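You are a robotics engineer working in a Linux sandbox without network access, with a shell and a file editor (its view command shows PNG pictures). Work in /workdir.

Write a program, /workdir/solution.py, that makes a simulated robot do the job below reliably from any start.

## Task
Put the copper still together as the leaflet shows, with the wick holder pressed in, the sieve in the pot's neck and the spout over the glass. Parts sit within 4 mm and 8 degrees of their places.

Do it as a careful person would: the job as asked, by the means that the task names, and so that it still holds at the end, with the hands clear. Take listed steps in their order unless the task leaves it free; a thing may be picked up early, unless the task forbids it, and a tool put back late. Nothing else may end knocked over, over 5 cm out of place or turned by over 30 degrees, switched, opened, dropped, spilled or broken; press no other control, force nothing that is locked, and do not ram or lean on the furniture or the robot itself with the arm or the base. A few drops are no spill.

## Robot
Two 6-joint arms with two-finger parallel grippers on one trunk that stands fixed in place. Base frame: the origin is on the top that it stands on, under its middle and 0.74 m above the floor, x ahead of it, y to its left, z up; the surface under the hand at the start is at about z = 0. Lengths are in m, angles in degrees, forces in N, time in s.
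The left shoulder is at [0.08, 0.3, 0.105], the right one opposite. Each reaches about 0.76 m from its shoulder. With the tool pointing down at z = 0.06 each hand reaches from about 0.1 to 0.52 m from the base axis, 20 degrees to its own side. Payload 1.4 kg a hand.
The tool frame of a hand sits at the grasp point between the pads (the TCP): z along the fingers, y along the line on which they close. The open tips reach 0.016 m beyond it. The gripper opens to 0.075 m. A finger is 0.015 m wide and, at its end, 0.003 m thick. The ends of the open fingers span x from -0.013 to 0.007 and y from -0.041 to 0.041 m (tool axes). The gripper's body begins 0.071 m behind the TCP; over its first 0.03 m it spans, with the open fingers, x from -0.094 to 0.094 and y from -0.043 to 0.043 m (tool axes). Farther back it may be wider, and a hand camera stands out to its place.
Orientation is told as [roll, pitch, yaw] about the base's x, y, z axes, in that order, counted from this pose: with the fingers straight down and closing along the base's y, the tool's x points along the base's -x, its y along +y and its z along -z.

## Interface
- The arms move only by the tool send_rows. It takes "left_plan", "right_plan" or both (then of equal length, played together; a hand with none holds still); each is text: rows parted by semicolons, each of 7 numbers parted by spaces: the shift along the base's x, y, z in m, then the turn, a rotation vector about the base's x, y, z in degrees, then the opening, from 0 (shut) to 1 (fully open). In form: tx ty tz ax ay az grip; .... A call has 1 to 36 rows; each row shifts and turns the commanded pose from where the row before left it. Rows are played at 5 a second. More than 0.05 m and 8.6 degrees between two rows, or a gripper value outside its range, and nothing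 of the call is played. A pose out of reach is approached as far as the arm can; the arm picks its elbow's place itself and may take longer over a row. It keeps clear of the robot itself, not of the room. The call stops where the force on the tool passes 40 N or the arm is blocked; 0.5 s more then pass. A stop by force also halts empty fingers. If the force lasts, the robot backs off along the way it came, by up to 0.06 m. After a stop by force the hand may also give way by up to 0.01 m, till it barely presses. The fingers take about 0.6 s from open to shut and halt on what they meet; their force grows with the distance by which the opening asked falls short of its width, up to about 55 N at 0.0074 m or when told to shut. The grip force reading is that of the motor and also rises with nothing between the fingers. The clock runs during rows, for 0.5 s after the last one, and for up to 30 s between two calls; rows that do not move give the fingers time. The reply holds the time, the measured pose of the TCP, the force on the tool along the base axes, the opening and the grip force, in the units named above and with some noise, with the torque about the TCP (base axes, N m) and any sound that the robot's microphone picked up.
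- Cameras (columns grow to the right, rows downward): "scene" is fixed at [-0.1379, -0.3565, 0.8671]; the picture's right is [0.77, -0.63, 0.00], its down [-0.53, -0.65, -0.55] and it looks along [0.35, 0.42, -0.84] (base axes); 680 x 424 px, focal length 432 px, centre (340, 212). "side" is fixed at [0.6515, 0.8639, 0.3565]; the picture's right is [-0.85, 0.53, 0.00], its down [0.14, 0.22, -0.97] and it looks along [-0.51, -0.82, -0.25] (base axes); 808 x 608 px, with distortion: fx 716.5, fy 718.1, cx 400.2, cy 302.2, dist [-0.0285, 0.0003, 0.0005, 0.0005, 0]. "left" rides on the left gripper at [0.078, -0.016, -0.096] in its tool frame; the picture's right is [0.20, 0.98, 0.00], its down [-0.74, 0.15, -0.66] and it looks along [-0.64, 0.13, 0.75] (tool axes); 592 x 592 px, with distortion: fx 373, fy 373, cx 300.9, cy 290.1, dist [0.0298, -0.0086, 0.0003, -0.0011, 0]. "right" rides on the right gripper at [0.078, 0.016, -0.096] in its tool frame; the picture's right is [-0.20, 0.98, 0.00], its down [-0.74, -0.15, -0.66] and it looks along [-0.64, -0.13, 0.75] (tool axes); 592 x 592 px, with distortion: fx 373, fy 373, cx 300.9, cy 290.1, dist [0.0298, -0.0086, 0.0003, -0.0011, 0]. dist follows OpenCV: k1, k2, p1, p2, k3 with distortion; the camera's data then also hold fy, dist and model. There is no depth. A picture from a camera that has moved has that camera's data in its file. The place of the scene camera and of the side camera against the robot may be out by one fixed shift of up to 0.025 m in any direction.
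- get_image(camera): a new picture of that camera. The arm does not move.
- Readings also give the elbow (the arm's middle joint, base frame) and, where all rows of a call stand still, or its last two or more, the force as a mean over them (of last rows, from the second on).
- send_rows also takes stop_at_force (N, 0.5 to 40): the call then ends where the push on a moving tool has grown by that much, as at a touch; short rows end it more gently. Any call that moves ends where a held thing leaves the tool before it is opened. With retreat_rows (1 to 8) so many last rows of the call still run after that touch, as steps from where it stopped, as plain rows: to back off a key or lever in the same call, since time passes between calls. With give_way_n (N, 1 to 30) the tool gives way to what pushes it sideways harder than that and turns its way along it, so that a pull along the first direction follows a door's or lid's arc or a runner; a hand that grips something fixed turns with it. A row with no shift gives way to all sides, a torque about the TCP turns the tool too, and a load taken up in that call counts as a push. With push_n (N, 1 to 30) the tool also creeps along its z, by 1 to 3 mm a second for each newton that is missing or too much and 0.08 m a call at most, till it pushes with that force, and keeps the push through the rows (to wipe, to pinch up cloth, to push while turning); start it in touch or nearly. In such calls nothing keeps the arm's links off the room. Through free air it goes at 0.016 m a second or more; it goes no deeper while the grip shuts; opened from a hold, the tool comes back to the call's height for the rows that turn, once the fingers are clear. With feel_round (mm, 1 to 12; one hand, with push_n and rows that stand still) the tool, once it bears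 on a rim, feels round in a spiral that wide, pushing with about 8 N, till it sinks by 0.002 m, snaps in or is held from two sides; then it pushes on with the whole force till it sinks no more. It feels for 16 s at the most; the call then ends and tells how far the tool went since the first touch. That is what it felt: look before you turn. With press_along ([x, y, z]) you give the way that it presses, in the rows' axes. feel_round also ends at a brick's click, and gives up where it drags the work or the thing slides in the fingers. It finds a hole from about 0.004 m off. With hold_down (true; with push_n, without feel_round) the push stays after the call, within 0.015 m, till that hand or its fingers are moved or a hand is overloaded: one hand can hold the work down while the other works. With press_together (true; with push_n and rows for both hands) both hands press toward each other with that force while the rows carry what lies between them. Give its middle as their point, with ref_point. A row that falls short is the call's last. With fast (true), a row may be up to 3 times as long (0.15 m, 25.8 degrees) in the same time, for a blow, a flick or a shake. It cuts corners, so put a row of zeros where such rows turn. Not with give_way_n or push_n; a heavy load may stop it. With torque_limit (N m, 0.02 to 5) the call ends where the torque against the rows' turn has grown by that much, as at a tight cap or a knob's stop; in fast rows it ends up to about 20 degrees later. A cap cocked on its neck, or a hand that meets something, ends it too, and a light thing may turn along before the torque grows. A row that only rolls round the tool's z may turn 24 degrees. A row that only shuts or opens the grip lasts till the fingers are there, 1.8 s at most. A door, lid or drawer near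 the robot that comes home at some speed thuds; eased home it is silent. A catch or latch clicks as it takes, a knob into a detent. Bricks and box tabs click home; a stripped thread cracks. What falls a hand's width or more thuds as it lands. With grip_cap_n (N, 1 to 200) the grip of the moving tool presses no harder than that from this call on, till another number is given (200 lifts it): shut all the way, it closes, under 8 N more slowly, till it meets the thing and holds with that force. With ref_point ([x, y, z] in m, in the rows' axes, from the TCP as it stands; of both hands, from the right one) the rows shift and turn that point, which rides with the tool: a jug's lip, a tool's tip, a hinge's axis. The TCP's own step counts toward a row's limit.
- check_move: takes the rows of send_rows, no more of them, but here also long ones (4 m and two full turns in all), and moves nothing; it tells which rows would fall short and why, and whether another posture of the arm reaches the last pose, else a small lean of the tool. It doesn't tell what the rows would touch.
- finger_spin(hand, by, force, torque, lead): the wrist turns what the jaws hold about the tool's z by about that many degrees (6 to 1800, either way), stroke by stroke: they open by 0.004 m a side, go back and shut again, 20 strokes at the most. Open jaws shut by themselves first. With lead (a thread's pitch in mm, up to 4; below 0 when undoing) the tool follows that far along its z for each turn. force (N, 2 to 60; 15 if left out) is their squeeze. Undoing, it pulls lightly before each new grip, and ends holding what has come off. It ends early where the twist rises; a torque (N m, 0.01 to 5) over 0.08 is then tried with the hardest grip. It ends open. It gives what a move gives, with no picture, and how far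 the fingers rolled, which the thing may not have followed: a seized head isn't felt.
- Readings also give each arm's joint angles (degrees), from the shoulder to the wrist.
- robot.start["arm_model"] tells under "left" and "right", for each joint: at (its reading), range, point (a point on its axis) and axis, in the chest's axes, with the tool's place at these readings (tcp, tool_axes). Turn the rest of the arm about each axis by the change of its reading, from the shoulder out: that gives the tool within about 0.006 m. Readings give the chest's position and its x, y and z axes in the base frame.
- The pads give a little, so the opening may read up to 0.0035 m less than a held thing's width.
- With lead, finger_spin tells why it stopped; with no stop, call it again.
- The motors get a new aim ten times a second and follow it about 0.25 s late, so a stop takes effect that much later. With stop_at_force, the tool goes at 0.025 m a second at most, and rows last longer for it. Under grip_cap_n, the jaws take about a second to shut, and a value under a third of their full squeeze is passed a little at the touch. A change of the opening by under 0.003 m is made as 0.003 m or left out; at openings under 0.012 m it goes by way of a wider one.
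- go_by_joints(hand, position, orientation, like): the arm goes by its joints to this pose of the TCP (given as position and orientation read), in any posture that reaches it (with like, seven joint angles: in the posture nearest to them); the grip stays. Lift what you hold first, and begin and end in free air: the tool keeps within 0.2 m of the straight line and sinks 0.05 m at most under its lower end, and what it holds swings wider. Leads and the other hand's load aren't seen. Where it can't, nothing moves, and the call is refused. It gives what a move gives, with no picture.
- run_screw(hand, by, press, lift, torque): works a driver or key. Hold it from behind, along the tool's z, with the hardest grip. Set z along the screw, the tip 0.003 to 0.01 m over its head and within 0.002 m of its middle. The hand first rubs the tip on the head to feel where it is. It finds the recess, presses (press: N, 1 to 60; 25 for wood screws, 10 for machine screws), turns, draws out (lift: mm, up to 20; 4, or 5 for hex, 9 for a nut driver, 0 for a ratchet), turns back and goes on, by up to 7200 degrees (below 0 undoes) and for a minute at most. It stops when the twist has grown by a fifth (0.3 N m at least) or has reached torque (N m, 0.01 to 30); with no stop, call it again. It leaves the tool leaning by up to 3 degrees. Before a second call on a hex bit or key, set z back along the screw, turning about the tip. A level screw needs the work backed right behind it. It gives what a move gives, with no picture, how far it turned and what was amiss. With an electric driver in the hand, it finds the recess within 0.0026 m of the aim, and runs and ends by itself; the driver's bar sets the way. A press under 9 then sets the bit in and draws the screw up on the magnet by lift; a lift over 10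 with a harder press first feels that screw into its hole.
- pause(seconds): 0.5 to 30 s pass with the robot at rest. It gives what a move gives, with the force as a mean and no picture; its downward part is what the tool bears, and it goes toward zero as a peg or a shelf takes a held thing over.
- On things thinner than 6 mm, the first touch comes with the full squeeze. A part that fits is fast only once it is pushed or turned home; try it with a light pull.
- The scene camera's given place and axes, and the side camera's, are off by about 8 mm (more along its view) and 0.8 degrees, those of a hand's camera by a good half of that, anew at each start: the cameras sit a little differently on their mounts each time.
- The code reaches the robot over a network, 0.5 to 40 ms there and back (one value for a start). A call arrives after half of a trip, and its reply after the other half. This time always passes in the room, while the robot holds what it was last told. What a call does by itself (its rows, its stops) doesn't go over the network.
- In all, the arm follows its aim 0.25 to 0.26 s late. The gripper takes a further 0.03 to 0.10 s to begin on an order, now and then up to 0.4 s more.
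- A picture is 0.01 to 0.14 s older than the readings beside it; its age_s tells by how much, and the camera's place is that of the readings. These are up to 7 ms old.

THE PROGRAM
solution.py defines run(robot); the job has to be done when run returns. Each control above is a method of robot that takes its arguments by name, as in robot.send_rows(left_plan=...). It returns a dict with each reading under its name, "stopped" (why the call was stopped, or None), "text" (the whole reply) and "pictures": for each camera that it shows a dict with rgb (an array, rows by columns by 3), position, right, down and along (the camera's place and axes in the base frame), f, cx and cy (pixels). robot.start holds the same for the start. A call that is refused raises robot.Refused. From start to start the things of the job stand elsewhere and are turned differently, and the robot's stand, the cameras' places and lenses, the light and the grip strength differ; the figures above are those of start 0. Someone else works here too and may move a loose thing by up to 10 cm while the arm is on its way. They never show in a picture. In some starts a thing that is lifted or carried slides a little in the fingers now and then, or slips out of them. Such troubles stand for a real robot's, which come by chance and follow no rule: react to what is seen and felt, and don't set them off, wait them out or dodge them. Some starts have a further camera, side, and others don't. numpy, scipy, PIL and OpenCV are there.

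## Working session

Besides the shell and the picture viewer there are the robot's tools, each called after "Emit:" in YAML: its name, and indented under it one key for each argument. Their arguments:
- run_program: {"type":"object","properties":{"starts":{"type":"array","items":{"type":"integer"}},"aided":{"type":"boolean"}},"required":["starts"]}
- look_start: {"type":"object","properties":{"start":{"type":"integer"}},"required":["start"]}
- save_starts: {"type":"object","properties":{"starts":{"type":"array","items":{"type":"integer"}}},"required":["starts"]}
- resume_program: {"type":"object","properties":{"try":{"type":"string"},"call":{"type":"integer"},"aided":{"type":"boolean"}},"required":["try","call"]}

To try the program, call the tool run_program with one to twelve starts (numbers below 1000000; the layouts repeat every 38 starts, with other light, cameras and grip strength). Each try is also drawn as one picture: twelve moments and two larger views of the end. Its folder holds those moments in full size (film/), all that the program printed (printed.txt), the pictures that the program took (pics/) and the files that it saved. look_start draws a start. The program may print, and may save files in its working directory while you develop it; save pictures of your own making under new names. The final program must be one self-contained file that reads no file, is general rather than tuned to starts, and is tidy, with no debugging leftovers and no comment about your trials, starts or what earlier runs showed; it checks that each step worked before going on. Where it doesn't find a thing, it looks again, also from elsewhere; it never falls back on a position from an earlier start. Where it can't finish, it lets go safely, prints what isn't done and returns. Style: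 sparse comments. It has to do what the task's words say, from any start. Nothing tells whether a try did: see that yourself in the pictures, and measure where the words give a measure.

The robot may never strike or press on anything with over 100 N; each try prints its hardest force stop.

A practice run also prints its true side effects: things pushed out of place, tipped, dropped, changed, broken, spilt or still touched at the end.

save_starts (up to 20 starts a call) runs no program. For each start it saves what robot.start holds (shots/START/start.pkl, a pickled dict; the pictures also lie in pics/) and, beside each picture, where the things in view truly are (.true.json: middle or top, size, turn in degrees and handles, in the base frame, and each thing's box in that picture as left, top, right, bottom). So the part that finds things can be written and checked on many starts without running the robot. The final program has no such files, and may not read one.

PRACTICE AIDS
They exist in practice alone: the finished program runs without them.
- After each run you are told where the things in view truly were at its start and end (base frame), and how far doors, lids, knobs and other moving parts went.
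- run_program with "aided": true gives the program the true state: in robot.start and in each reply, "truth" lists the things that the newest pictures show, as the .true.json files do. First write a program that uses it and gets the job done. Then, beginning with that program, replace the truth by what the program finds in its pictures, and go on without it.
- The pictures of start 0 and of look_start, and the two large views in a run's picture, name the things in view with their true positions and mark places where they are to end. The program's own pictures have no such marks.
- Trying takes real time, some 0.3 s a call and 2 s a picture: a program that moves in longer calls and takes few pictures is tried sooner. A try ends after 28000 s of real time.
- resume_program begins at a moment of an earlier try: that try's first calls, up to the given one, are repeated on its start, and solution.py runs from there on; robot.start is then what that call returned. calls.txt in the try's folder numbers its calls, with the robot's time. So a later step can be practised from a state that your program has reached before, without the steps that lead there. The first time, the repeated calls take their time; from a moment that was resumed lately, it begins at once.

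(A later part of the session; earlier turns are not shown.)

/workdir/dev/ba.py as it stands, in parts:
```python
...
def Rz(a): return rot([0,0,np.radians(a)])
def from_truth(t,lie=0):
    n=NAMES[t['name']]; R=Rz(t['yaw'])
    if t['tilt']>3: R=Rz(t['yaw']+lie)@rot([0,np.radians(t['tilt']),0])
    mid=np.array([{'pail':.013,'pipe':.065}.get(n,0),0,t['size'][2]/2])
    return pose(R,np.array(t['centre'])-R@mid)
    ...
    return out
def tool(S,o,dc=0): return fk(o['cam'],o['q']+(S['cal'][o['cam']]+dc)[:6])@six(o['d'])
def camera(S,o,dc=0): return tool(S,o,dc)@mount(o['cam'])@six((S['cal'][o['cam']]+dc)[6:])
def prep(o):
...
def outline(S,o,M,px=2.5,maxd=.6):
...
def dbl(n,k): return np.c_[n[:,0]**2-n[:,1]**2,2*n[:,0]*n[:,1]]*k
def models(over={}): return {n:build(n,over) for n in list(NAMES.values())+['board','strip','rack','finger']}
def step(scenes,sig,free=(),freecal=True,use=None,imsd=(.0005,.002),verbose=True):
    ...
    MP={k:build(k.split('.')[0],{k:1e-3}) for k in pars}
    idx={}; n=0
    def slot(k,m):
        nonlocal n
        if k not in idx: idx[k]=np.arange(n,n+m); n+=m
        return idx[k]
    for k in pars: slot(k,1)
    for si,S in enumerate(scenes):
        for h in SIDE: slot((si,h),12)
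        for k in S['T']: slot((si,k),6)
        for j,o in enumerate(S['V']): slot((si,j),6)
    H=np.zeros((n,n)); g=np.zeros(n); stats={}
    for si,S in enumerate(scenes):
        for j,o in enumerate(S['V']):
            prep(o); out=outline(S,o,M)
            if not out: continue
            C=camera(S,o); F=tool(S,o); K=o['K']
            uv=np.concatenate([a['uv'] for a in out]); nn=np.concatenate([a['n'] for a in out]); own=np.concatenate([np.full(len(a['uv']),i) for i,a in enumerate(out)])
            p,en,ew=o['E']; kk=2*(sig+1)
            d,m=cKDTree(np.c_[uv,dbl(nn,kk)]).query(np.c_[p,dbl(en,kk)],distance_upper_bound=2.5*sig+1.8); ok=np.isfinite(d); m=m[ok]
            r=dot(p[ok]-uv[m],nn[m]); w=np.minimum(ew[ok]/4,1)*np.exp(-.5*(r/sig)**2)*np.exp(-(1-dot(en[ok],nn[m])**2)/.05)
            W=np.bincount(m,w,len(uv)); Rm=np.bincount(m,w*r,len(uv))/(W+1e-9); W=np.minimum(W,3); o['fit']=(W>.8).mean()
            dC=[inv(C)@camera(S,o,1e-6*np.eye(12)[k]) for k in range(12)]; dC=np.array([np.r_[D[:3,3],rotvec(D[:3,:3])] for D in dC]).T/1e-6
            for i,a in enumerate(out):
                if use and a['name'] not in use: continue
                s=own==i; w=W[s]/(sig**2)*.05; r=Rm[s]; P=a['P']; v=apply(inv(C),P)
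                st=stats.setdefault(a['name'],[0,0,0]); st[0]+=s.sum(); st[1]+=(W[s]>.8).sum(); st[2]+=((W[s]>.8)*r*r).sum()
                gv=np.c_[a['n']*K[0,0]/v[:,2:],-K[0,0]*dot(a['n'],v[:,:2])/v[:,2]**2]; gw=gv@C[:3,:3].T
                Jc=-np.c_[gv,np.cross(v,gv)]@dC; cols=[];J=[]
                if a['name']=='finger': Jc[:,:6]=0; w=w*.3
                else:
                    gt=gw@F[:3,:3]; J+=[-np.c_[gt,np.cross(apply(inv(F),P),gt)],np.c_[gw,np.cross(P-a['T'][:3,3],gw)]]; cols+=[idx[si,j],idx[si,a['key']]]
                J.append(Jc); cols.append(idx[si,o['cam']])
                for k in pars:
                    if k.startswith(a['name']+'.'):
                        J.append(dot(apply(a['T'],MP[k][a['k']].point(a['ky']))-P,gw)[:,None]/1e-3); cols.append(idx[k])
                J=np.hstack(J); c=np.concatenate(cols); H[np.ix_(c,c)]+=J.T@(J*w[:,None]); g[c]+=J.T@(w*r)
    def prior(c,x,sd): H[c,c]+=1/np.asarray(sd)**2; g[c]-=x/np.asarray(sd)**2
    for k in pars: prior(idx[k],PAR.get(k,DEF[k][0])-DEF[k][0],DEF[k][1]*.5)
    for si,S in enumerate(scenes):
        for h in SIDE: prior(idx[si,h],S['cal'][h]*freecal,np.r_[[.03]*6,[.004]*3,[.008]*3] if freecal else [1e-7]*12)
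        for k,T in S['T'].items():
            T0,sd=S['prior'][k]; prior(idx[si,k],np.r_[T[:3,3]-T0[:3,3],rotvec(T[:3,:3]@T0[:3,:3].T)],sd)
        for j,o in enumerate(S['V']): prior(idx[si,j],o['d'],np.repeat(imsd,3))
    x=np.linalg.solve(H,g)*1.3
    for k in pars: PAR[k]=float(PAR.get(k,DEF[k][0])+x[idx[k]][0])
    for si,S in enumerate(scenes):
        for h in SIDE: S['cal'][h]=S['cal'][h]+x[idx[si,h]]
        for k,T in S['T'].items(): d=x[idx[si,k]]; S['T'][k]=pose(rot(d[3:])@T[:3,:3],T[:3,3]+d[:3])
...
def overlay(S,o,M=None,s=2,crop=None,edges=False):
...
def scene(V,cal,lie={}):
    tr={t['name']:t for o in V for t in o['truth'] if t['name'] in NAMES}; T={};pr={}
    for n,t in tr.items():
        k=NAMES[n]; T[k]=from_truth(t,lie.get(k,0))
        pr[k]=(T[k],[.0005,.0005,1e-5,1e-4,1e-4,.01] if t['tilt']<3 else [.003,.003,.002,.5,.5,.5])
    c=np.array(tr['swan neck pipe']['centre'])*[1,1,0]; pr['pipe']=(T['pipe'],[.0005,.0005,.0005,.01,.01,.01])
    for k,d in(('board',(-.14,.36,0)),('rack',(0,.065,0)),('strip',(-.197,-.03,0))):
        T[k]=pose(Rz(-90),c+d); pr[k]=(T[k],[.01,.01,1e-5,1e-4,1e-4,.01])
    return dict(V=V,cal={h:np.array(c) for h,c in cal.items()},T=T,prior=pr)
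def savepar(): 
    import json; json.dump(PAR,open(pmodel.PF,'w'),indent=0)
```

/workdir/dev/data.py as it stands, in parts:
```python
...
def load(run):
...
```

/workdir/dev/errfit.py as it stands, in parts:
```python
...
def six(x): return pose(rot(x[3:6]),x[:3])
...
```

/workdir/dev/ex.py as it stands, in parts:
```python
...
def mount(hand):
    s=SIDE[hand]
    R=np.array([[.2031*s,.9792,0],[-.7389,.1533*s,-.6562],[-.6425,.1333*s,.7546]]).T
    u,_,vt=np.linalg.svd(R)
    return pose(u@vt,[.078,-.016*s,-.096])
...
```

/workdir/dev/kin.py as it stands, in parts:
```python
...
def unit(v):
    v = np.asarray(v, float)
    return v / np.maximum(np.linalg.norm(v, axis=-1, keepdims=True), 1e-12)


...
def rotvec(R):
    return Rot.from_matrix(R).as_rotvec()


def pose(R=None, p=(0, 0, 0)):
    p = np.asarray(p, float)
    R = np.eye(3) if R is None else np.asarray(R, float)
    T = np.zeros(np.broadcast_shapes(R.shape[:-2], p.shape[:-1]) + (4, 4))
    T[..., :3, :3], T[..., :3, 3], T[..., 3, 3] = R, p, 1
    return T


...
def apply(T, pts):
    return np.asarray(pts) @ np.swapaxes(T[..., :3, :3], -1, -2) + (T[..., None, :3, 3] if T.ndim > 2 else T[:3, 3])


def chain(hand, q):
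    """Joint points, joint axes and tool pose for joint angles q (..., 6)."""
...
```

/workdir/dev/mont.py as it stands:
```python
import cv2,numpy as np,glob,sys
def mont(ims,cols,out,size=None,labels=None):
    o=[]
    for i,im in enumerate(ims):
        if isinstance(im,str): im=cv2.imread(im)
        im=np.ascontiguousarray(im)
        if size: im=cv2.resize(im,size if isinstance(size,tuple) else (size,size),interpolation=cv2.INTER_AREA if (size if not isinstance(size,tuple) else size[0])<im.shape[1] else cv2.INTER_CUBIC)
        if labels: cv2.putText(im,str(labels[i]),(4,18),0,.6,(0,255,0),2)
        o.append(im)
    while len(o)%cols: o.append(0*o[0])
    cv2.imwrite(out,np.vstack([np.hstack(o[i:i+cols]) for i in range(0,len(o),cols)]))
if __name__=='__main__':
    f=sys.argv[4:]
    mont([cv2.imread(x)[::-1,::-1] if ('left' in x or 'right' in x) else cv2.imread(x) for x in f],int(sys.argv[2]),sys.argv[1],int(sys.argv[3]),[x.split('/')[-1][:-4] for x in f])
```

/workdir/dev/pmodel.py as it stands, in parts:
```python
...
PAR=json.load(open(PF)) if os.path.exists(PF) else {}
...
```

```bash
cd /workdir/dev; cat errfit.py; cat > /tmp/t4.py <<'E'
import sys; sys.path.insert(0,'/workdir/dev')
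from ba import *
from scipy.optimize import least_squares
import pickle
for f in('S12','S0'):
  S=pickle.load(open(f'/workdir/tmp/{f}.pkl','rb'))
  for it in range(6): step([S],[3,2,2,1.5,1,1][it],imsd=(.01,.04),freecal=False,use=['board','pail','pipe','rack','strip','leaflet','pot','trivet','dome','column','burner','sieve'],verbose=it==5) if f=='S12' else 0
  for h in SIDE:
    V=[o for o in S['V'] if o['cam']==h]
    if not V: continue
    C=np.array([camera(S,o) for o in V]); q=np.array([o['q'] for o in V])
    def res(x):
        P=fk(h,q+x[:6])@mount(h)@six(x[6:12]); D=inv(P)@C
        return np.c_[(D[:,:3,3]+np.cross(rotvec(D[:,:3,:3]),[0,-.07,.2]))*1e3,np.degrees(rotvec(D[:,:3,:3]))*3].ravel()
    r=least_squares(res,np.zeros(12),loss='soft_l1'); R=res(r.x).reshape(-1,6)/[1,1,1,3,3,3]
    print(f,h,np.degrees(r.x[:6]),r.x[6:9]*1e3,np.degrees(r.x[9:]),'\n',R.std(0))
    if f=='S12':
        for o,a in zip(V,R): print(np.degrees(o['q']).round(),a)
E
python3 /tmp/t4.py
```

```text
from data import *
from scipy.optimize import least_squares
V=[o for o in load(5) if o['cam'] in SIDE]; S=pickle.load(open('/workdir/tmp/sfm5.pkl','rb'))
def six(x): return pose(rot(x[3:6]),x[:3])
def grav(h,q):
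    pts,ax,T=chain(h,q)
    ms=[(1,.5*(pts[:,1]+pts[:,2]),1.3),(2,.5*(pts[:,2]+pts[:,3]),1.0),(3,pts[:,4],.45),(4,apply(T,[[-.044,0,-.14]])[:,0],.4),(5,apply(T,[[-.03,0,-.08]])[:,0],.6)]
    tau=np.zeros_like(q)
    for k,c,m in ms:
        for j in range(k+1): tau[:,j]+=(np.cross(c-pts[:,j],[0,0,-9.81*m])*ax[:,j]).sum(1)
    return tau
for h in SIDE:
    W=[o for o in V if o['cam']==h and S[o['file']][1]>130]
    q=np.array([o['q'] for o in W]); C=np.array([S[o['file']][0] for o in W]); qc=np.array([ik(h,o['cmd'])[0] for o in W]); tau=grav(h,q)
    for use in ([0,0,0],[1,0,0],[0,1,0],[1,1,0],[1,1,1]):
        def res(x):
            G=six(np.r_[x[12:14],0,0,0,x[14]]); qq=q+x[:6]+use[0]*x[16:22]*tau+use[1]*x[22:28]*(qc-q)+use[2]*x[28:34]*(q-q.mean(0))
            P=G@fk(h,qq)@mount(h)@six(x[6:12]); P[:,:3,3]*=1+x[15]; D=inv(P)@C
            return np.r_[D[:,:3,3].ravel()/.0005,rotvec(D[:,:3,:3]).ravel()/.002,x[:6]/.05,x[6:9]/.004,x[9:12]/.01,x[12:16]/.02,x[16:22]/.02,x[22:28],x[28:]/.02]
        s=least_squares(res,np.zeros(34)); x=s.x; n=len(W)*3
        print(h,use,len(W),'rms mm',(s.fun[:n].reshape(-1,3).std(0)*.5),'deg',np.degrees(s.fun[n:2*n].reshape(-1,3).std(0)*.002))
        print('   off',np.degrees(x[:6]),'cam',x[6:9]*1e3,np.degrees(x[9:12]),'g',x[12:16]); print('   comp',np.degrees(x[16:22]),'lag',x[22:28],'gain',x[28:])
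1 board 0.39/0.62 burner 0.34/0.59 leaflet 0.59/0.29 pail 0.58/0.43 pipe 0.69/0.45 rack 0.67/0.34 strip 0.69/0.22 trivet 0.46/0.47
S12 right [ 0.685  0.929 -1.449  2.309 -1.185  0.291] [ 4.36  -3.18   1.951] [-0.291 -0.074  0.67 ] 
 [3.371 2.518 2.207 0.259 0.196 0.301]
[-56.  26.  83.  85.  51. -81.] [ 0.184  1.736  2.404 -0.27   0.208  0.041]
[ -2. -16. 124.  55. -38. 109.] [-0.204 -0.696  0.197 -0.106 -0.059 -0.018]
[  8. -23. 141.  22. -39. -29.] [ 4.382 -1.612 -0.479  0.142  0.22  -0.061]
[-33.  -4. 108.  50.  22. -40.] [ 2.973 -0.57   0.925  0.097  0.047  0.095]
[-32.  16.  86.  80.   2. 113.] [ 3.423 -0.206 -2.9    0.273  0.053  0.147]
[-45.   3. 104.  70.  12. 112.] [-0.934 -1.779  0.285 -0.02  -0.076 -0.224]
[  5.   9. 115.  84. -50.  63.] [ 6.312  2.642 -1.044  0.131  0.359  0.767]
[ -75.    1.  111.   83.   38. -110.] [ 2.601  0.148  4.357 -0.253  0.158  0.01 ]
[-78. -26. 130.  62.  34. -47.] [ 7.428 -4.813  0.742  0.063  0.041  0.589]
[-76.  13. 104.  84.  15. 104.] [-2.25  -4.033 -1.869 -0.045  0.108 -0.198]
[-50.  -5. 112.  73.  -7.  98.] [-0.812 -5.297 -3.362  0.73   0.327 -0.011]
[ -33.   -9.  113.   78.    1. -103.] [-1.51   2.351  2.194 -0.23  -0.341  0.03 ]
[ -8. -42. 155.  -1.   8. -53.] [ 4.311 -6.335 -4.542  0.625 -0.065  0.   ]
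[ 24.  22.  75.  83. -53.  99.] [ 3.828  1.549  1.5   -0.366  0.006 -0.268]
[ -29.   14.   84.   75.   41. -113.] [ 0.282  0.929 -1.917 -0.023  0.041  0.23 ]
[ 21.  10.  90.  58. -37.  -2.] [-1.108  0.631  0.007  0.191 -0.132 -0.392]
[ -7.   8.  78.  72.  12. -74.] [-0.514  0.996 -1.958  0.265 -0.061  0.08 ]
[  14.   21.   69.   84.  -15. -107.] [ 0.081 -1.283 -3.912  0.119  0.235  0.413]
[  1. -38. 149.  25.   8.  35.] [-4.2   -1.235  2.275 -0.239 -0.196 -0.43 ]
[ -3. -33. 145.  30.   8.  43.] [-2.788 -0.335  1.94  -0.204 -0.156 -0.266]
[ -5. -13. 128.  39.  22.   9.] [-2.374  1.153  0.491 -0.037 -0.216 -0.173]
[-14.  -2. 120.  82.  24. -87.] [-4.387  2.764 -1.797 -0.079 -0.26  -0.404]
[  6.  -9. 124.  73. -19.  51.] [ 4.931  3.009  1.998 -0.077  0.123  0.459]
[ 32.  -8. 129.  71. -11. -33.] [-4.7    0.61   0.007 -0.083 -0.391  0.102]
S0 left [ 0.48   0.27  -0.082  0.329 -0.753  0.412] [ 0.583  0.692 -5.742] [ 0.436  1.334 -0.981] 
 [1.323 0.958 0.906 0.316 0.189 0.247]
S0 right [ 0.542 -0.101  0.392 -0.537 -1.57   0.007] [-2.444 -1.277  3.793] [-0.014 -0.318  1.13 ] 
 [1.07  0.956 0.807 0.196 0.171 0.22 ]
```

```bash
cd /workdir/dev; cat > /tmp/t4.py <<'E'
import sys; sys.path.insert(0,'/workdir/dev')
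from ba import *
from scipy.optimize import least_squares
import pickle
def grav(h,q):
    pts,ax,T=chain(h,q)
    ms=[(1,.5*(pts[:,1]+pts[:,2]),1.3),(2,.5*(pts[:,2]+pts[:,3]),1.0),(3,pts[:,4],.45),(4,apply(T,[[-.044,0,-.14]])[:,0],.4),(5,apply(T,[[-.03,0,-.08]])[:,0],.6)]
    tau=np.zeros_like(q)
    for k,c,m in ms:
        for j in range(k+1): tau[:,j]+=(np.cross(c-pts[:,j],[0,0,-9.81*m])*ax[:,j]).sum(1)
    return tau
for f in('S12','S0'):
  S=pickle.load(open(f'/workdir/tmp/{f}.pkl','rb'))
  for it in range(6 if f=='S12' else 3): step([S],[3,2,2,1.5,1,1][it] if f=='S12' else 1.5,imsd=(.01,.04),freecal=False,use=['board','pail','pipe','rack','strip','leaflet','pot','trivet','dome','column','burner','sieve'],verbose=0)
  pickle.dump(S,open(f'/workdir/tmp/{f}b.pkl','wb'))
  for h in SIDE:
    V=[o for o in S['V'] if o['cam']==h]
    if not V: continue
    C=np.array([camera(S,o) for o in V]); q=np.array([o['q'] for o in V]); qc=np.array([ik(h,o['cmd'])[0] for o in V]); tau=grav(h,q)
    dq=np.diff(q,axis=0,prepend=q[:1])
    F={'none':[0*q],'grav':[tau],'lag':[qc-q],'dir':[np.sign(dq)],'sgnlag':[np.sign(qc-q)],'gain':[q-q.mean(0)],'sin':[np.sin(q),np.cos(q)-np.cos(q).mean(0)],'sgn tau':[np.sign(tau)]}
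    for n,fs in F.items():
        def res(x):
            P=fk(h,q+x[:6]+sum(a*x[12+6*i:18+6*i] for i,a in enumerate(fs)))@mount(h)@six(x[6:12]); D=inv(P)@C
            return np.r_[np.c_[(D[:,:3,3]+np.cross(rotvec(D[:,:3,:3]),[0,-.07,.2]))*1e3,np.degrees(rotvec(D[:,:3,:3]))*3].ravel(),x[12:]*10,x[:6]*20,x[6:9]*200,x[9:12]*100]
        r=least_squares(res,np.zeros(12+6*len(fs)),loss='soft_l1'); R=res(r.x)[:6*len(V)].reshape(-1,6)/[1,1,1,3,3,3]
        print(f,h,'%8s'%n,R.std(0).round(2),np.degrees(r.x[12:]).round(2))
E
python3 /tmp/t4.py
```

```text
S12 right     none [3.35 2.53 2.21 0.26 0.2  0.3 ] [0. 0. 0. 0. 0. 0.]
S12 right     grav [2.71 1.96 1.88 0.28 0.21 0.29] [-0.   -0.06  0.38  0.01 -0.38  1.28]
S12 right      lag [3.12 2.2  2.04 0.24 0.2  0.29] [  0.26  -8.55   1.61 -13.28   0.14  -3.31]
S12 right      dir [3.14 2.45 2.11 0.26 0.22 0.28] [-0.02 -0.12 -0.07 -0.16 -0.08 -0.01]
S12 right   sgnlag [3.01 2.37 2.03 0.27 0.21 0.29] [ 0.14 -0.1   0.05 -0.14 -0.04 -0.01]
S12 right     gain [2.12 1.43 1.18 0.31 0.47 0.37] [-0.87 -1.41 -0.26 -0.19  0.11 -0.08]
S12 right      sin [1.85 1.22 0.97 0.34 0.54 0.33] [-0.79 -1.51  0.37  1.02  0.23 -0.18 -1.15 -2.36  0.19  0.86 -0.21 -0.54]
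S12 right  sgn tau [3.08 2.23 2.15 0.25 0.15 0.24] [ 0.    0.79 -1.27  0.26 -0.11  0.02]
S0 left     none [1.82 1.18 1.33 0.38 0.23 0.3 ] [0. 0. 0. 0. 0. 0.]
S0 left     grav [1.16 1.1  1.22 0.38 0.21 0.28] [ 0.    0.04 -0.06  0.76  0.17  0.81]
S0 left      lag [1.48 1.1  1.28 0.37 0.22 0.3 ] [-18.46  -6.59 -11.95  -9.13  -0.62  -2.56]
S0 left      dir [1.78 1.14 1.3  0.37 0.22 0.29] [-0.07 -0.02 -0.06 -0.03  0.06  0.06]
S0 left   sgnlag [1.55 1.08 1.31 0.36 0.22 0.3 ] [-0.08 -0.03 -0.14 -0.09  0.02  0.  ]
S0 left     gain [1.75 0.96 1.06 0.37 0.22 0.3 ] [-0.25 -0.22 -0.47 -0.45  0.06  0.03]
S0 left      sin [1.69 0.97 1.02 0.37 0.22 0.31] [-0.3  -0.17  0.73  1.24  0.03  0.02  0.1  -0.69  0.29  1.33  0.16  0.07]
S0 left  sgn tau [1.24 1.03 1.22 0.36 0.23 0.29] [ 0.    0.14 -0.07  0.28  0.04  0.04]
S0 right     none [1.04 1.22 0.93 0.35 0.27 0.3 ] [0. 0. 0. 0. 0. 0.]
S0 right     grav [0.89 1.12 0.95 0.35 0.25 0.26] [-0.    0.04 -0.02  0.35  0.17 -1.25]
S0 right      lag [0.93 1.08 0.88 0.34 0.28 0.27] [-13.89  -3.77  -9.33  -8.7   -3.13  -0.03]
S0 right      dir [0.97 1.2  0.94 0.34 0.27 0.28] [-0.05 -0.02 -0.03 -0.09 -0.05  0.02]
S0 right   sgnlag [1.   1.09 0.86 0.35 0.28 0.26] [-0.06 -0.07 -0.1  -0.08 -0.05  0.01]
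S0 right     gain [1.03 1.06 0.91 0.36 0.26 0.26] [ 0.12  0.12 -0.22 -0.47 -0.12  0.01]
S0 right      sin [0.86 1.01 0.95 0.34 0.26 0.24] [ 0.21  0.12 -0.8   0.64 -0.19  0.03  0.14  0.76  0.44  1.3  -0.24  0.01]
S0 right  sgn tau [0.86 1.16 0.91 0.34 0.27 0.27] [-0.   -0.25  0.46  0.21  0.07 -0.01]
```

```bash
cd /workdir/dev; cat > /tmp/t5.py <<'E'
import sys; sys.path.insert(0,'/workdir/dev')
from ba import *
from scipy.optimize import least_squares
import pickle
exec(open('/tmp/t4.py').read().split('for f in')[0].split('import pickle')[1])
def fk2(h,q,E):
    "E: 7 six-vectors, errors ahead of each joint and at the tool (in base axes at the joint)"
    pts,ax,T=chain(h,q); G=np.tile(np.eye(4),(len(q),1,1))
    out=np.cross(ax[:,1],ax[:,0])
    for j in range(6):
        if j==0: R=np.tile(np.eye(3),(len(q),1,1))
        else:
            a=ax[:,j]; nxt=[0,pts[:,2]-pts[:,1],pts[:,3]-pts[:,2],pts[:,4]-pts[:,3],T[:,:3,2],T[:,:3,0]][j]; b=unit(nxt); R=np.stack([b,np.cross(a,b),a],-1)
        F=pose(R,pts[:,j]); G=G@F@six(E[j])@inv(F)
    return G@T
for f in('S12b','S0b'):
  S=pickle.load(open(f'/workdir/tmp/{f}.pkl','rb'))
  print(S['V'][0]['truth'][0], S['V'][0]['reply']['chest position'],S['V'][0]['reply']['chest axes'])
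  for h in SIDE:
    V=[o for o in S['V'] if o['cam']==h]
    if not V: continue
    C=np.array([camera(S,o) for o in V]); q=np.array([o['q'] for o in V]); qc=np.array([ik(h,o['cmd'])[0] for o in V]); tau=grav(h,q)
    for n in ('none','base','basexyz','len','all'):
        m=np.zeros((6,6)); m[:,5]=1
        if n=='base': m[0]=1
        if n=='basexyz': m[0,:3]=1
        if n=='len': m[1:5,0]=1
        if n=='all': m[:]=1
        def res(x):
            P=fk2(h,q,x[6:].reshape(6,6)*m)@mount(h)@six(x[:6]); D=inv(P)@C
            return np.r_[np.c_[(D[:,:3,3]+np.cross(rotvec(D[:,:3,:3]),[0,-.07,.2]))*1e3,np.degrees(rotvec(D[:,:3,:3]))*3].ravel(),x*np.tile([100,100,100,30,30,30],7)]
        r=least_squares(res,np.zeros(42),loss='soft_l1'); R=res(r.x)[:6*len(V)].reshape(-1,6)/[1,1,1,3,3,3]
        X=r.x.reshape(7,6)*[1e3,1e3,1e3,57.3,57.3,57.3]
        print(f,h,'%8s'%n,R.std(0).round(2),X[1:][m>0].round(1) if n!='all' else '','cam',X[0].round(1))
E
python3 /tmp/t5.py
```

```text
{'name': 'spirit burner', 'centre': [0.197, -0.01, 0.015], 'size': [0.048, 0.048, 0.03], 'yaw': -177.0, 'tilt': 0, 'foot_top_z': [0.0, 0.03]} [-0.0, -0.0001, 0.1051] [[1.0, -0.0001, 0.0], [0.0001, 1.0, 0.0], [0.0, 0.0, 1.0]]
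S12b right     none [3.36 2.53 2.21 0.26 0.2  0.3 ] [ 0.7  0.9 -1.4  2.3 -1.2  0.6] cam [ 3.8 -3.   1.9 -0.3  0.1  0.5]
S12b right     base [0.64 0.59 0.79 0.18 0.21 0.28] [ 9.3 -0.9 -6.   0.1 -0.4  0.5 -0.1  0.1  2.2 -1.4  0.5] cam [ 4.9  2.4 -2.8 -0.3  0.3  0.4]
S12b right  basexyz [0.71 0.73 0.85 0.26 0.2  0.31] [ 9.6 -0.9 -5.6  0.5 -0.5  0.1  2.3 -1.3  0.5] cam [ 4.9  2.1 -2.8 -0.3  0.2  0.4]
S12b right      len [2.92 2.1  1.76 0.26 0.2  0.3 ] [ 0.6 -2.4  0.3  5.6 -0.1 -6.5  1.7  1.  -1.2  0.6] cam [ 4.3 -3.   1.4 -0.3  0.2  0.4]
S12b right      all [0.57 0.58 0.61 0.18 0.22 0.27]  cam [ 2.2  0.6 -0.8 -0.2  0.1  0.2]
{'name': 'spirit burner', 'centre': [0.197, 0.389, 0.015], 'size': [0.048, 0.048, 0.03], 'yaw': 69.0, 'tilt': 0, 'foot_top_z': [0.0, 0.03]} [0.0, -0.0001, 0.1051] [[1.0, 0.0, 0.0], [0.0, 1.0, 0.0], [0.0, 0.0, 1.0]]
S0b left     none [1.82 1.18 1.33 0.38 0.23 0.3 ] [ 0.4  0.1  0.1  0.2 -0.7 -0.4] cam [ 2.4  1.2 -5.9  0.5  0.7 -0.2]
S0b left     base [0.75 0.65 0.85 0.2  0.18 0.2 ] [ 1.6  2.1 -5.3  0.1 -0.8  0.1  0.7 -0.6  1.  -0.9 -0.6] cam [ 2.4  1.9 -6.8  0.4  0.9 -0.3]
S0b left  basexyz [0.77 0.93 0.9  0.45 0.24 0.28] [ 2.1  1.8 -5.5  0.1 -0.  -0.7  1.1 -0.8 -0.6] cam [ 2.3  2.2 -6.5  0.5  0.9 -0.3]
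S0b left      len [1.79 1.13 1.3  0.38 0.22 0.3 ] [ 0.5 -1.   0.5 -1.5 -0.1 -1.8  0.  -7.9 -0.7 -0.4] cam [ 2.4 -4.1  0.2  0.5  0.7 -0.2]
S0b left      all [0.61 0.58 0.68 0.2  0.18 0.2 ]  cam [ 1.4  0.2 -2.1  0.1  0.5 -0.3]
S0b right     none [1.04 1.22 0.94 0.35 0.27 0.3 ] [ 0.6 -0.3  0.7 -0.7 -1.6  0.5] cam [-2.6 -0.8  3.7  0.  -0.2  0.8]
S0b right     base [1.13 0.74 1.01 0.19 0.21 0.22] [-1.9  0.  -1.3 -0.1 -0.6  0.4  0.3  0.2 -0.5 -1.3  0.5] cam [-2.9 -1.1  3.5  0.  -0.2  0.9]
S0b right  basexyz [1.07 1.05 1.05 0.3  0.24 0.28] [-2.1  0.6 -0.9  0.4 -0.1  0.2 -0.4 -1.6  0.4] cam [-2.8 -1.3  3.9  0.  -0.1  0.8]
S0b right      len [1.   1.02 0.84 0.3  0.25 0.27] [ 0.5 -0.   0.  -1.7  0.4 -0.  -0.7 56.4 -1.7  0.5] cam [ -2.9  36.  -38.8   0.   -0.2   0.9]
S0b right      all [1.03 0.66 0.67 0.21 0.23 0.21]  cam [-1.9 -0.   1.3  0.1 -0.1  0.6]
```

```bash
cd /workdir/dev; python3 - <<'E'
s=open('ba.py').read()
s=s.replace("def tool(S,o,dc=0): return fk(o['cam'],o['q']+(S['cal'][o['cam']]+dc)[:6])@six(o['d'])",
"def tool(S,o,dc=0):\n    x=S['cal'][o['cam']]+dc; B=pose(None,[.06,.3*SIDE[o['cam']],.1]); return B@six(x[12:])@inv(B)@fk(o['cam'],o['q']+x[:6])@six(o['d'])")
s=s.replace("+dc)[6:])","+dc)[6:12])").replace("slot((si,h),12)","slot((si,h),18)").replace("1e-6*np.eye(12)[k]) for k in range(12)","1e-6*np.eye(18)[k]) for k in range(18)")
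s=s.replace("Jc[:,:6]=0;","Jc[:,:6]=0; Jc[:,12:]=0;").replace("[.008]*3] if freecal else [1e-7]*12","[.008]*3,[.006]*3,[.01]*3] if freecal else [1e-7]*18")
s=s.replace("cal={h:np.array(c) for h,c in cal.items()}","cal={h:np.r_[c,np.zeros(18-len(c))] for h,c in cal.items()}")
open('ba.py','w').write(s)
E
cat > /tmp/t6.py <<'E'
import sys; sys.path.insert(0,'/workdir/dev')
from ba import *
from mont import mont
import time,pickle
SS=[pickle.load(open(f'/workdir/tmp/{f}.pkl','rb')) for f in('S0','S12')]
for S in SS:
    S['cal']={h:np.r_[c,np.zeros(6)] for h,c in S['cal'].items()}
    S['prior']['strip']=(S['T']['strip'],S['prior']['strip'][1])
keep=SS[1]['T'].pop('coil')
free=['board','burner','trivet','pot','sieve','column','dome','glass','pail','thermo','pipe','finger','strip','rack','leaflet']
for sig in (4,3,3,2,2): step(SS,sig,imsd=(.0005,.002),verbose=0)
for sig in (2,2,1.5,1.5,1.2,1,1,1,.8,.8): step(SS,sig,free=free+['wick'],imsd=(.0004,.0015),verbose=sig<1)
for n in free+['wick']: print(n,{k.split('.')[1]:round(v,1) for k,v in PAR.items() if k.startswith(n+'.')})
savepar(); SS[1]['T']['coil']=keep; pickle.dump(SS,open('/workdir/tmp/SS.pkl','wb'))
for S in SS:
    D=np.array([o['d'] for o in S['V']]); print(D[:,:3].std(0)*1e3,np.degrees(D[:,3:].std(0)))
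    for h in SIDE: c=S['cal'][h]; print(np.degrees(c[:6]),c[6:9]*1e3,np.degrees(c[9:12]),c[12:15]*1e3,np.degrees(c[15:]))
    for k,T in S['T'].items(): print(k,((T[:3,3]-S['prior'][k][0][:3,3])*1e3).round(1),np.degrees(rotvec(T[:3,:3]@S['prior'][k][0][:3,:3].T)).round(1),end=';')
    print(inv(S['T']['board'])[:3]@S['T']['strip'][:,3],inv(S['T']['board'])[:3]@S['T']['rack'][:,3],S['T']['board'][:3,3])
S=SS[1]; V7=S['V']
ims=[overlay(S,V7[i-6],s=1.5,crop=(100,260,500,592)) for i in (12,13,14,15,16,17,27,28,29)]
mont(ims,3,'/workdir/tmp/a.png')
E
python3 /tmp/t6.py
```

```text
0.8 board 0.49/0.43 burner 0.58/0.43 column 0.49/0.49 dome 0.59/0.46 finger 0.36/0.41 glass 0.41/0.48 leaflet 0.63/0.28 pail 0.54/0.44 pipe 0.61/0.42 pot 0.47/0.47 rack 0.62/0.37 sieve 0.54/0.40 strip 0.72/0.26 thermo 0.51/0.36 trivet 0.68/0.33 wick 0.24/0.46
0.8 board 0.49/0.42 burner 0.59/0.41 column 0.49/0.48 dome 0.59/0.44 finger 0.36/0.38 glass 0.41/0.48 leaflet 0.64/0.25 pail 0.54/0.43 pipe 0.61/0.42 pot 0.47/0.46 rack 0.62/0.35 sieve 0.54/0.40 strip 0.72/0.25 thermo 0.52/0.36 trivet 0.68/0.32 wick 0.24/0.45
board {'x0': -64.3, 'x1': 229.9, 'w': 64.6, 'z': 19.4, 'X': 130.1, 'R': 43.0, 'pro': 41.2, 'zp': 69.8, 'ri': 24.6, 'ro': 28.1, 'rz': 26.3, 'rc': 1.1, 'si': 4.3, 'so': 8.0, 'sz': 31.4, 'sc': 1.1, 'gi': 20.7, 'go': 24.1, 'gz': 24.3, 'gc': 1.1, 'G': 196.1, 'pri': 36.5, 'prz': 83.4, 'prc': 1.5, 'notch': 8.0, 'f0': 35.9, 'f1': 25.3, 'fz': 24.9, 'cz': 56.8, 'f2': 32.0, 'cz2': 64.7}
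burner {'r': 23.9, 'rt': 12.1, 'ri': 7.3, 'c': 0.8, 'h': 30.0, 'd': 18.4, 's': 18.7}
trivet {'R': 42.9, 'l': 3.6, 'z0': 58.1, 'h': 67.8, 'ri': 37.7, 'ro': 47.9, 'c': 1.5, 'lc': 1.0}
pot {'f': 35.6, 'zf': 7.6, 'n': 24.0, 'ni': 20.7, 'c': 1.2, 'h': 89.6, 'zl': 73.6, 'rl': 16.7, 'zn': 69.9, 'r16': 47.0, 'r24': 49.2, 'r32': 50.0, 'r40': 48.9, 'r48': 46.3, 'r56': 41.6, 'r63': 33.8, 'rs': 43.2}
sieve {'r': 19.8, 't': 2.4, 's': 2.6, 'k': 6.1, 'h': 36.7, 'z0': 19.9, 'z1': 22.7, 'z2': 34.8, 'kt': 5.0}
column {'f': 20.1, 'r': 23.9, 'ri': 20.7, 'c': 1.3, 'zf': 11.4, 'h': 56.3, 'b': 24.1, 'fi': 17.0, 'zi': 15.6, 'fc': 0.8, 'b0': 29.4, 'b1': 36.7}
dome {'f': 19.9, 'zf': 11.8, 'n': 9.5, 'ni': 5.5, 'c': 1.9, 'h': 74.0, 'zn': 60.2, 'fc': 0.9, 'r18': 27.2, 'r24': 29.0, 'r30': 29.4, 'r37': 28.1, 'r44': 24.3, 'r50': 17.4, 'r56': 11.6, 'rs': 23.8}
glass {'r0': 19.3, 'r': 20.1, 'ri': 17.0, 'h': 40.0, 'zb': 6.1}
pail {'r': 35.5, 'l': 37.5, 'ri': 33.6, 'h': 89.6, 'zb': 1.0, 'so': 11.6, 'si': 6.3, 'sz': 28.6, 'sc': 2.8, 'l0': 85.2, 'l1': 86.8, 'sd': 3.1, 's0': 11.4, 'sx1': 54.4, 's1': 9.2, 'sx2': 59.9, 's2': 3.9, 'sr': 3.1}
thermo {'s': 2.5, 'z': 19.0, 'r': 14.9, 'h': 30.3, 'c': 0.5, 'rd': 14.1}
pipe {'z0': 93.2, 'z1': 11.8, 'r': 6.1, 'h': 132.7, 'g': 5.0, 'C': 10.3, 't': 4.8, 'ri': 2.7, 'c': 0.9, 'a': 2.3, 'b': 5.5, 'L': 130.1, 'pl': 12.0, 'r1': 6.1, 'b0': 98.8, 'b1x': 38.4, 'b1z': 133.7, 'b2x': 139.4, 'b2z': 127.8}
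finger {'t0': 2.3, 't1': 6.6, 't2': 21.9, 'xa': -5.0, 'zt': 15.3, 'xb': 6.1, 'xc': 6.4, 'zc': 12.9, 'z1': -16.6, 'xm': -27.9, 'xn': 7.9, 'xo': 8.5, 'z2': -58.1, 'xp': -55.8, 'xq': 10.9, 'xr': 10.5}
strip {'z': 19.4, 'a': 100.3, 'w': 22.2}
rack {'z': 7.2, 'w': 18.2, 'x0': -20.1, 'x1': 150.2, 'r': 13.0, 'h0': 103.9, 'h1': 21.3}
leaflet {'w': 210.5, 'y0': -96.7, 'z0': 4.5, 'y1': 50.4, 'z1': 259.7}
wick {'a': 6.5, 'b': 11.0, 'c': 3.3, 'z1': 10.4, 'z2': 21.7, 'z3': 28.0, 'ch': 1.1}
[0.564 0.67  0.401] [0.099 0.096 0.121]
[ 0.11   0.747 -0.836  1.127 -0.899 -0.165] [ 1.839  0.722 -5.954] [ 0.362  1.131 -0.696] [ 1.157  2.508 -5.468] [ 0.173 -0.915  0.012]
[ 0.354  0.42   0.048 -0.366 -1.182  0.305] [-2.95  -1.082  3.464] [-0.032 -0.373  1.099] [-1.814 -0.3   -3.244] [-0.203 -0.957  0.039]
burner [-0.3  0.6  0. ] [ 0. -0.  0.];trivet [-0.2  0.2 -0. ] [0.  0.  0.1];pot [ 0.6  0.4 -0. ] [-0.  0.  0.];sieve [ 0.3  0.7 -0. ] [ 0. -0. -0.];column [ 0.4  0.3 -0. ] [ 0.  0. -0.];dome [-0.2 -0.  -0. ] [ 0.  0. -0.];glass [-0.9 -1.3  0. ] [-0.  0. -0.];pail [ 0.  0. -0.] [-0. -0. -0.];pipe [-0.  -1.  -0.2] [ 0.1 -0.1  0.1];thermo [ 0.4 -0.4 -0. ] [ 0. -0. -0.];leaflet [-0.1  0.5 -0. ] [ 0.  -0.   0.4];board [ 0.  -0.7  0. ] [ 0.  0. -0.];rack [ 0.1 -1.3  0. ] [-0. -0. -0.];strip [-1.5  0.6 -0. ] [-0.  -0.  -0.2];[ 0.38  -0.055  0.   ] [0.295 0.14  0.   ] [0.33  0.225 0.   ]
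[0.559 0.616 0.384] [0.097 0.065 0.08 ]
[0. 0. 0. 0. 0. 0.] [0. 0. 0.] [0. 0. 0.] [0. 0. 0.] [0. 0. 0.]
[ 0.387  0.026 -0.334  2.534 -1.355 -0.086] [ 5.283  1.413 -2.117] [-0.26  -0.043  1.014] [ 8.678  0.033 -7.057] [-0.079 -0.55   0.043]
trivet [ 0.1  0.1 -0. ] [-0.   0.   0.1];pot [0. 0. 0.] [0. 0. 0.];sieve [0. 0. 0.] [0. 0. 0.];column [0. 0. 0.] [0. 0. 0.];dome [0. 0. 0.] [0. 0. 0.];glass [-0.1 -0.2 -0. ] [-0.  0. -0.];pail [-0.3 -0.3 -0. ] [-0.  0.  0.];pipe [ 0.1  0.1 -0.3] [ 0.1 -0.2 -0. ];thermo [ 0.6 -0.2 -0.4] [-0.  -0.2  0.2];wick [-1.3  1.4 -0.9] [-1.6 -1.9 -0.8];leaflet [0.  0.2 0. ] [0.  0.  0.1];board [-0.6  0.1 -0. ] [0.  0.  0.2];rack [ 0.  -0.1  0. ] [-0. -0. -0.];strip [0.6 0.4 0. ] [-0.   0.  -0.1];burner [0.1 0.  0. ] [-0. -0.  0.];coil [0. 0. 0.] [0. 0. 0.];[ 0.38  -0.056  0.   ] [0.296 0.14  0.   ] [ 0.329  0.025 -0.   ]
```

View /workdir/tmp/a.png

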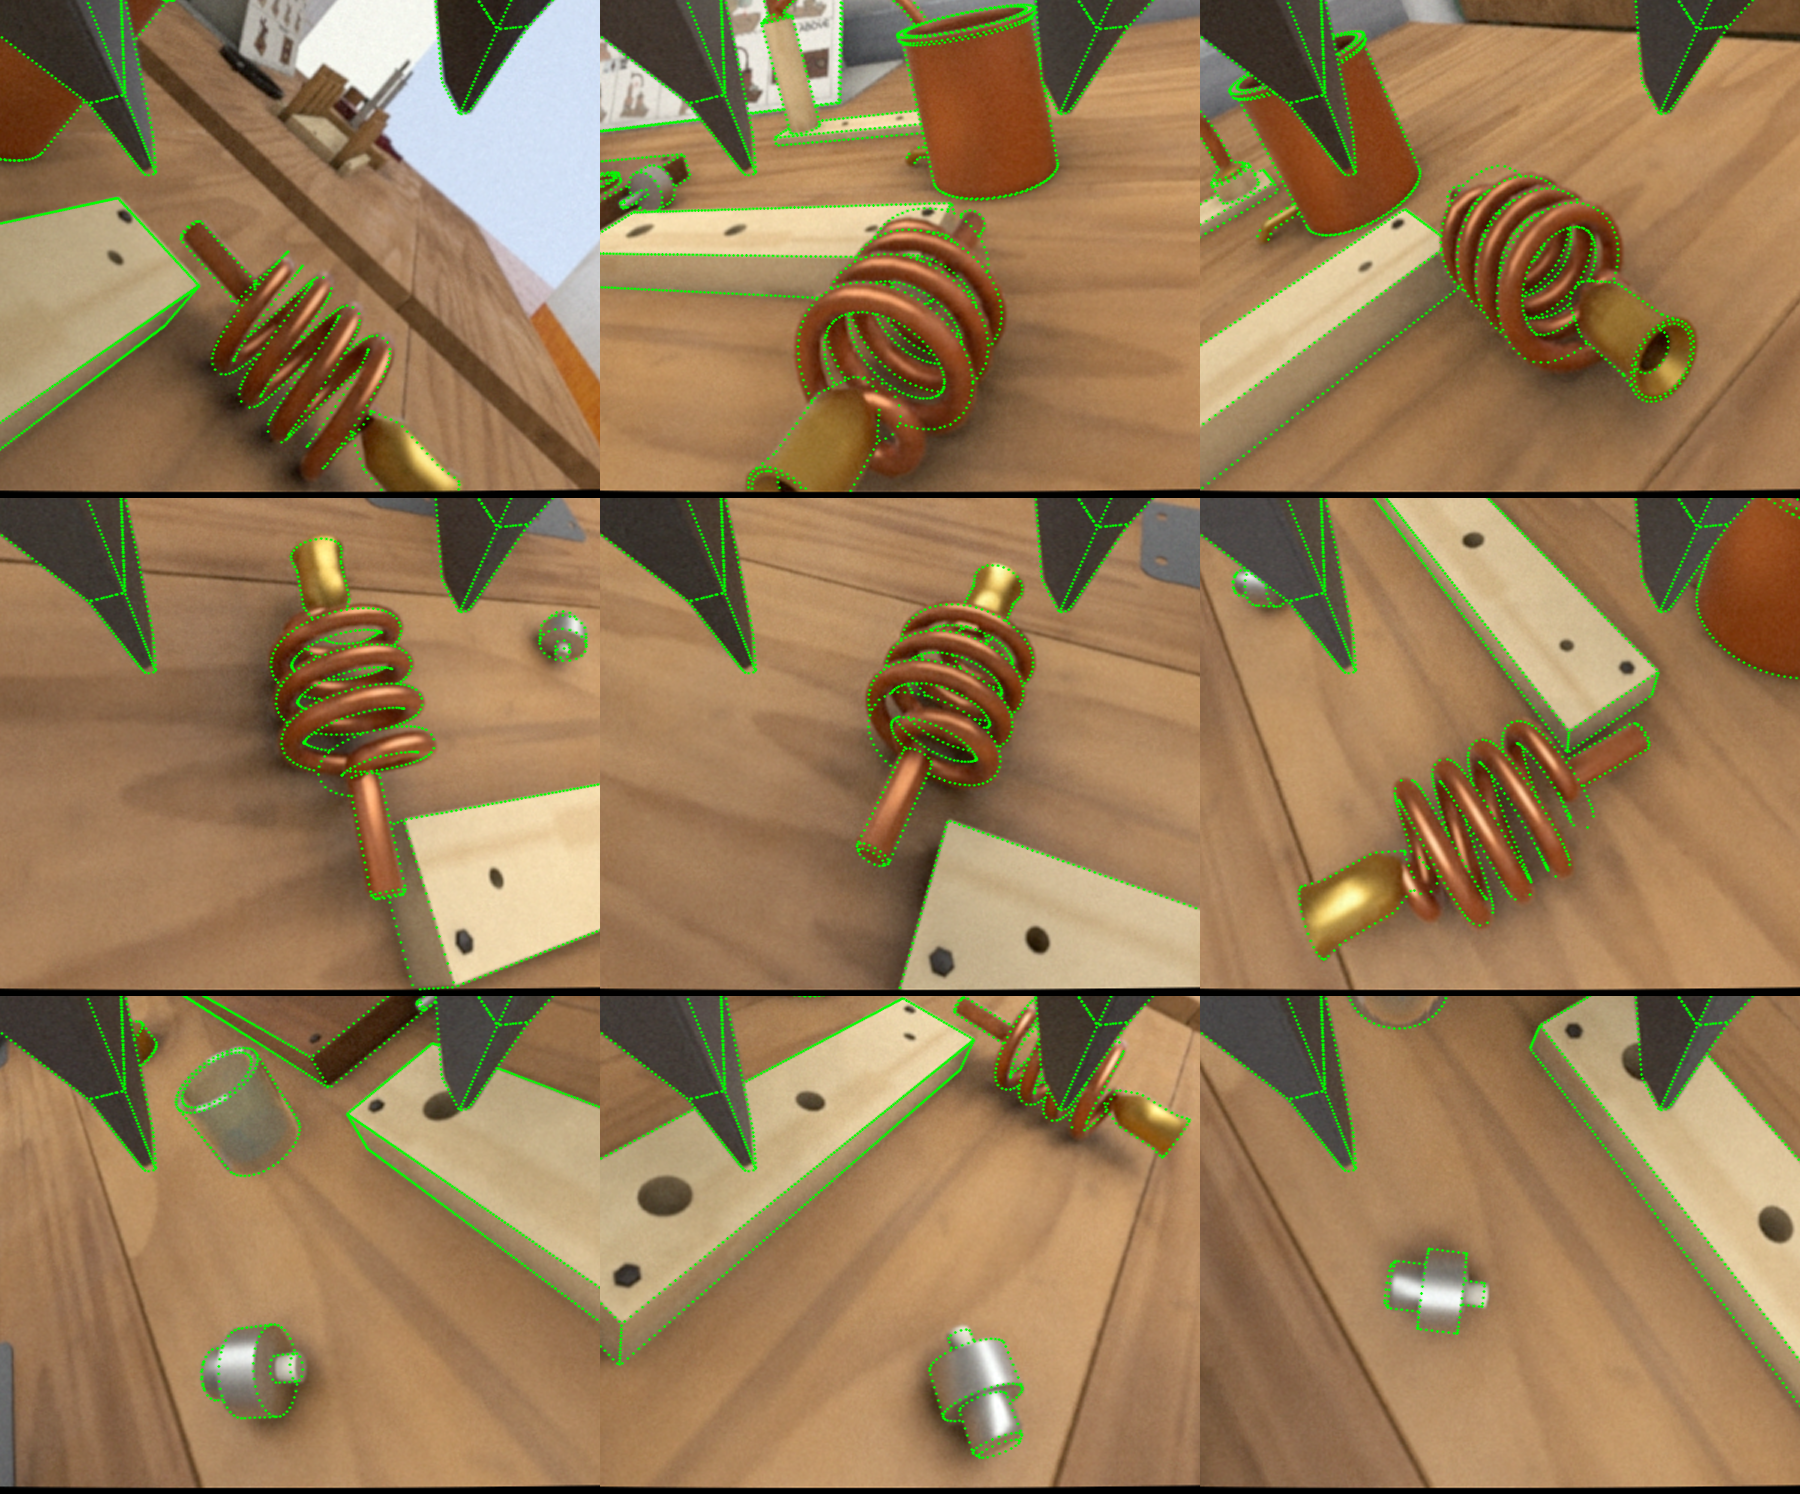

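```bash
cd /workdir/dev; cat > /tmp/t7.py <<'E'
import sys; sys.path.insert(0,'/workdir/dev')
from ba import *
from mont import mont
import time,pickle,copy
SS=pickle.load(open('/workdir/tmp/SS.pkl','rb'))
S=SS[0]; t=[t for o in S['V'] for t in o['truth'] if 'coil' in t['name']][0]
S['V']=[o for o in S['V'] if 'coil' in o['tag']]; S1=SS[1]; S1['V']=[o for o in S1['V'] if 'coil' in o['tag']]
best=[]
M=models()
def score(S,key):
    sc=0;n=0
    for o in S['V']:
        for a in outline(S,o,M):
            if a['key']==key:
                d,_=cKDTree(np.c_[o['E'][0],dbl(o['E'][1],3)]).query(np.c_[a['uv'],dbl(a['n'],3)]); sc+=np.exp(-d*d/18).sum(); n+=len(d)
    return sc/n
for lie in(0,90,180,270):
  for roll in range(0,360,20):
    S['T']['coil']=from_truth(t,lie)@pose(Rz(roll)); best.append((score(S,'coil'),lie,roll))
print(sorted(best)[-4:],t)
_,lie,roll=max(best); S['T']['coil']=from_truth(t,lie)@pose(Rz(roll)); S['prior']['coil']=(S['T']['coil'],[.003,.003,.002,.5,.5,.5])
for S in SS:
    for k in S['T']:
        if k!='coil': S['prior'][k]=(S['T'][k],[1e-4]*6)
for sig in (4,4,3,3,3,3,2,2,2,2,2,1.5,1.5,1.5,1,1,1,1): step(SS,sig,free=['coil'],freecal=False,imsd=(.0006,.002),verbose=sig<1.2)
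print({k.split('.')[1]:round(v,2) for k,v in PAR.items() if k.startswith('coil.')})
for S in SS: print(S['T']['coil'])
savepar()
ims=[overlay(S,o,s=1.5,crop=(100,260,500,592)) for S in SS for o in S['V']]
mont(ims,3,'/workdir/tmp/a.png')
E
python3 /tmp/t7.py
```

```text
[(np.float64(0.7183633365928781), 270, 340), (np.float64(0.7422602175447558), 270, 40), (np.float64(0.7639791622675676), 270, 0), (np.float64(0.7756301786322805), 270, 20)] {'name': 'copper coil', 'centre': [0.176, 0.186, 0.024], 'size': [0.056, 0.056, 0.122], 'yaw': 177.0, 'tilt': 90, 'foot_top_z': [-0.012, 0.061]}
1 board 0.52/0.50 burner 0.54/0.41 coil 0.54/0.49 column 0.39/0.51 dome 0.58/0.39 finger 0.35/0.48 glass 0.22/0.50 leaflet 0.45/0.30 pail 0.44/0.58 pipe 0.75/0.41 pot 0.39/0.67 rack 0.69/0.42 sieve 0.50/0.48 strip 0.69/0.34 thermo 0.42/0.57 trivet 0.62/0.37 wick 0.31/0.63
1 board 0.53/0.46 burner 0.55/0.43 coil 0.55/0.47 column 0.40/0.48 dome 0.56/0.42 finger 0.35/0.48 glass 0.22/0.50 leaflet 0.47/0.28 pail 0.45/0.59 pipe 0.74/0.39 pot 0.39/0.66 rack 0.69/0.41 sieve 0.50/0.49 strip 0.70/0.30 thermo 0.41/0.55 trivet 0.63/0.34 wick 0.30/0.58
1 board 0.53/0.45 burner 0.55/0.43 coil 0.55/0.47 column 0.40/0.48 dome 0.56/0.42 finger 0.35/0.48 glass 0.22/0.51 leaflet 0.46/0.28 pail 0.45/0.59 pipe 0.74/0.39 pot 0.39/0.66 rack 0.68/0.42 sieve 0.50/0.49 strip 0.70/0.30 thermo 0.41/0.55 trivet 0.63/0.34 wick 0.30/0.58
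1 board 0.53/0.45 burner 0.55/0.43 coil 0.55/0.48 column 0.40/0.48 dome 0.56/0.42 finger 0.35/0.48 glass 0.23/0.50 leaflet 0.46/0.28 pail 0.45/0.59 pipe 0.74/0.39 pot 0.39/0.66 rack 0.68/0.42 sieve 0.50/0.49 strip 0.70/0.30 thermo 0.41/0.55 trivet 0.63/0.34 wick 0.30/0.58
{'s': 4.96, 'R': 21.86, 'n': 4.29, 'za': 29.95, 'zb': 92.11, 'u0': 0.11, 'u1': 0.07, 'cr': 8.99, 'cf': 10.68, 'ci': 5.54, 'h': 121.96, 'sz': 33.2, 't': 3.42, 'c0': 90.71, 'cb': 4.74, 'c1': 99.27, 'c2': 116.24, 'co': 8.91, 'c3': 117.67}
[[-0.209 -0.976  0.057  0.172]
 [ 0.012  0.055  0.998  0.125]
 [-0.978  0.209  0.     0.024]
 [ 0.     0.     0.     1.   ]]
[[-0.034 -0.087 -0.996  0.271]
 [-0.325 -0.941  0.093 -0.473]
 [-0.945  0.327  0.004  0.024]
 [ 0.     0.     0.     1.   ]]
```

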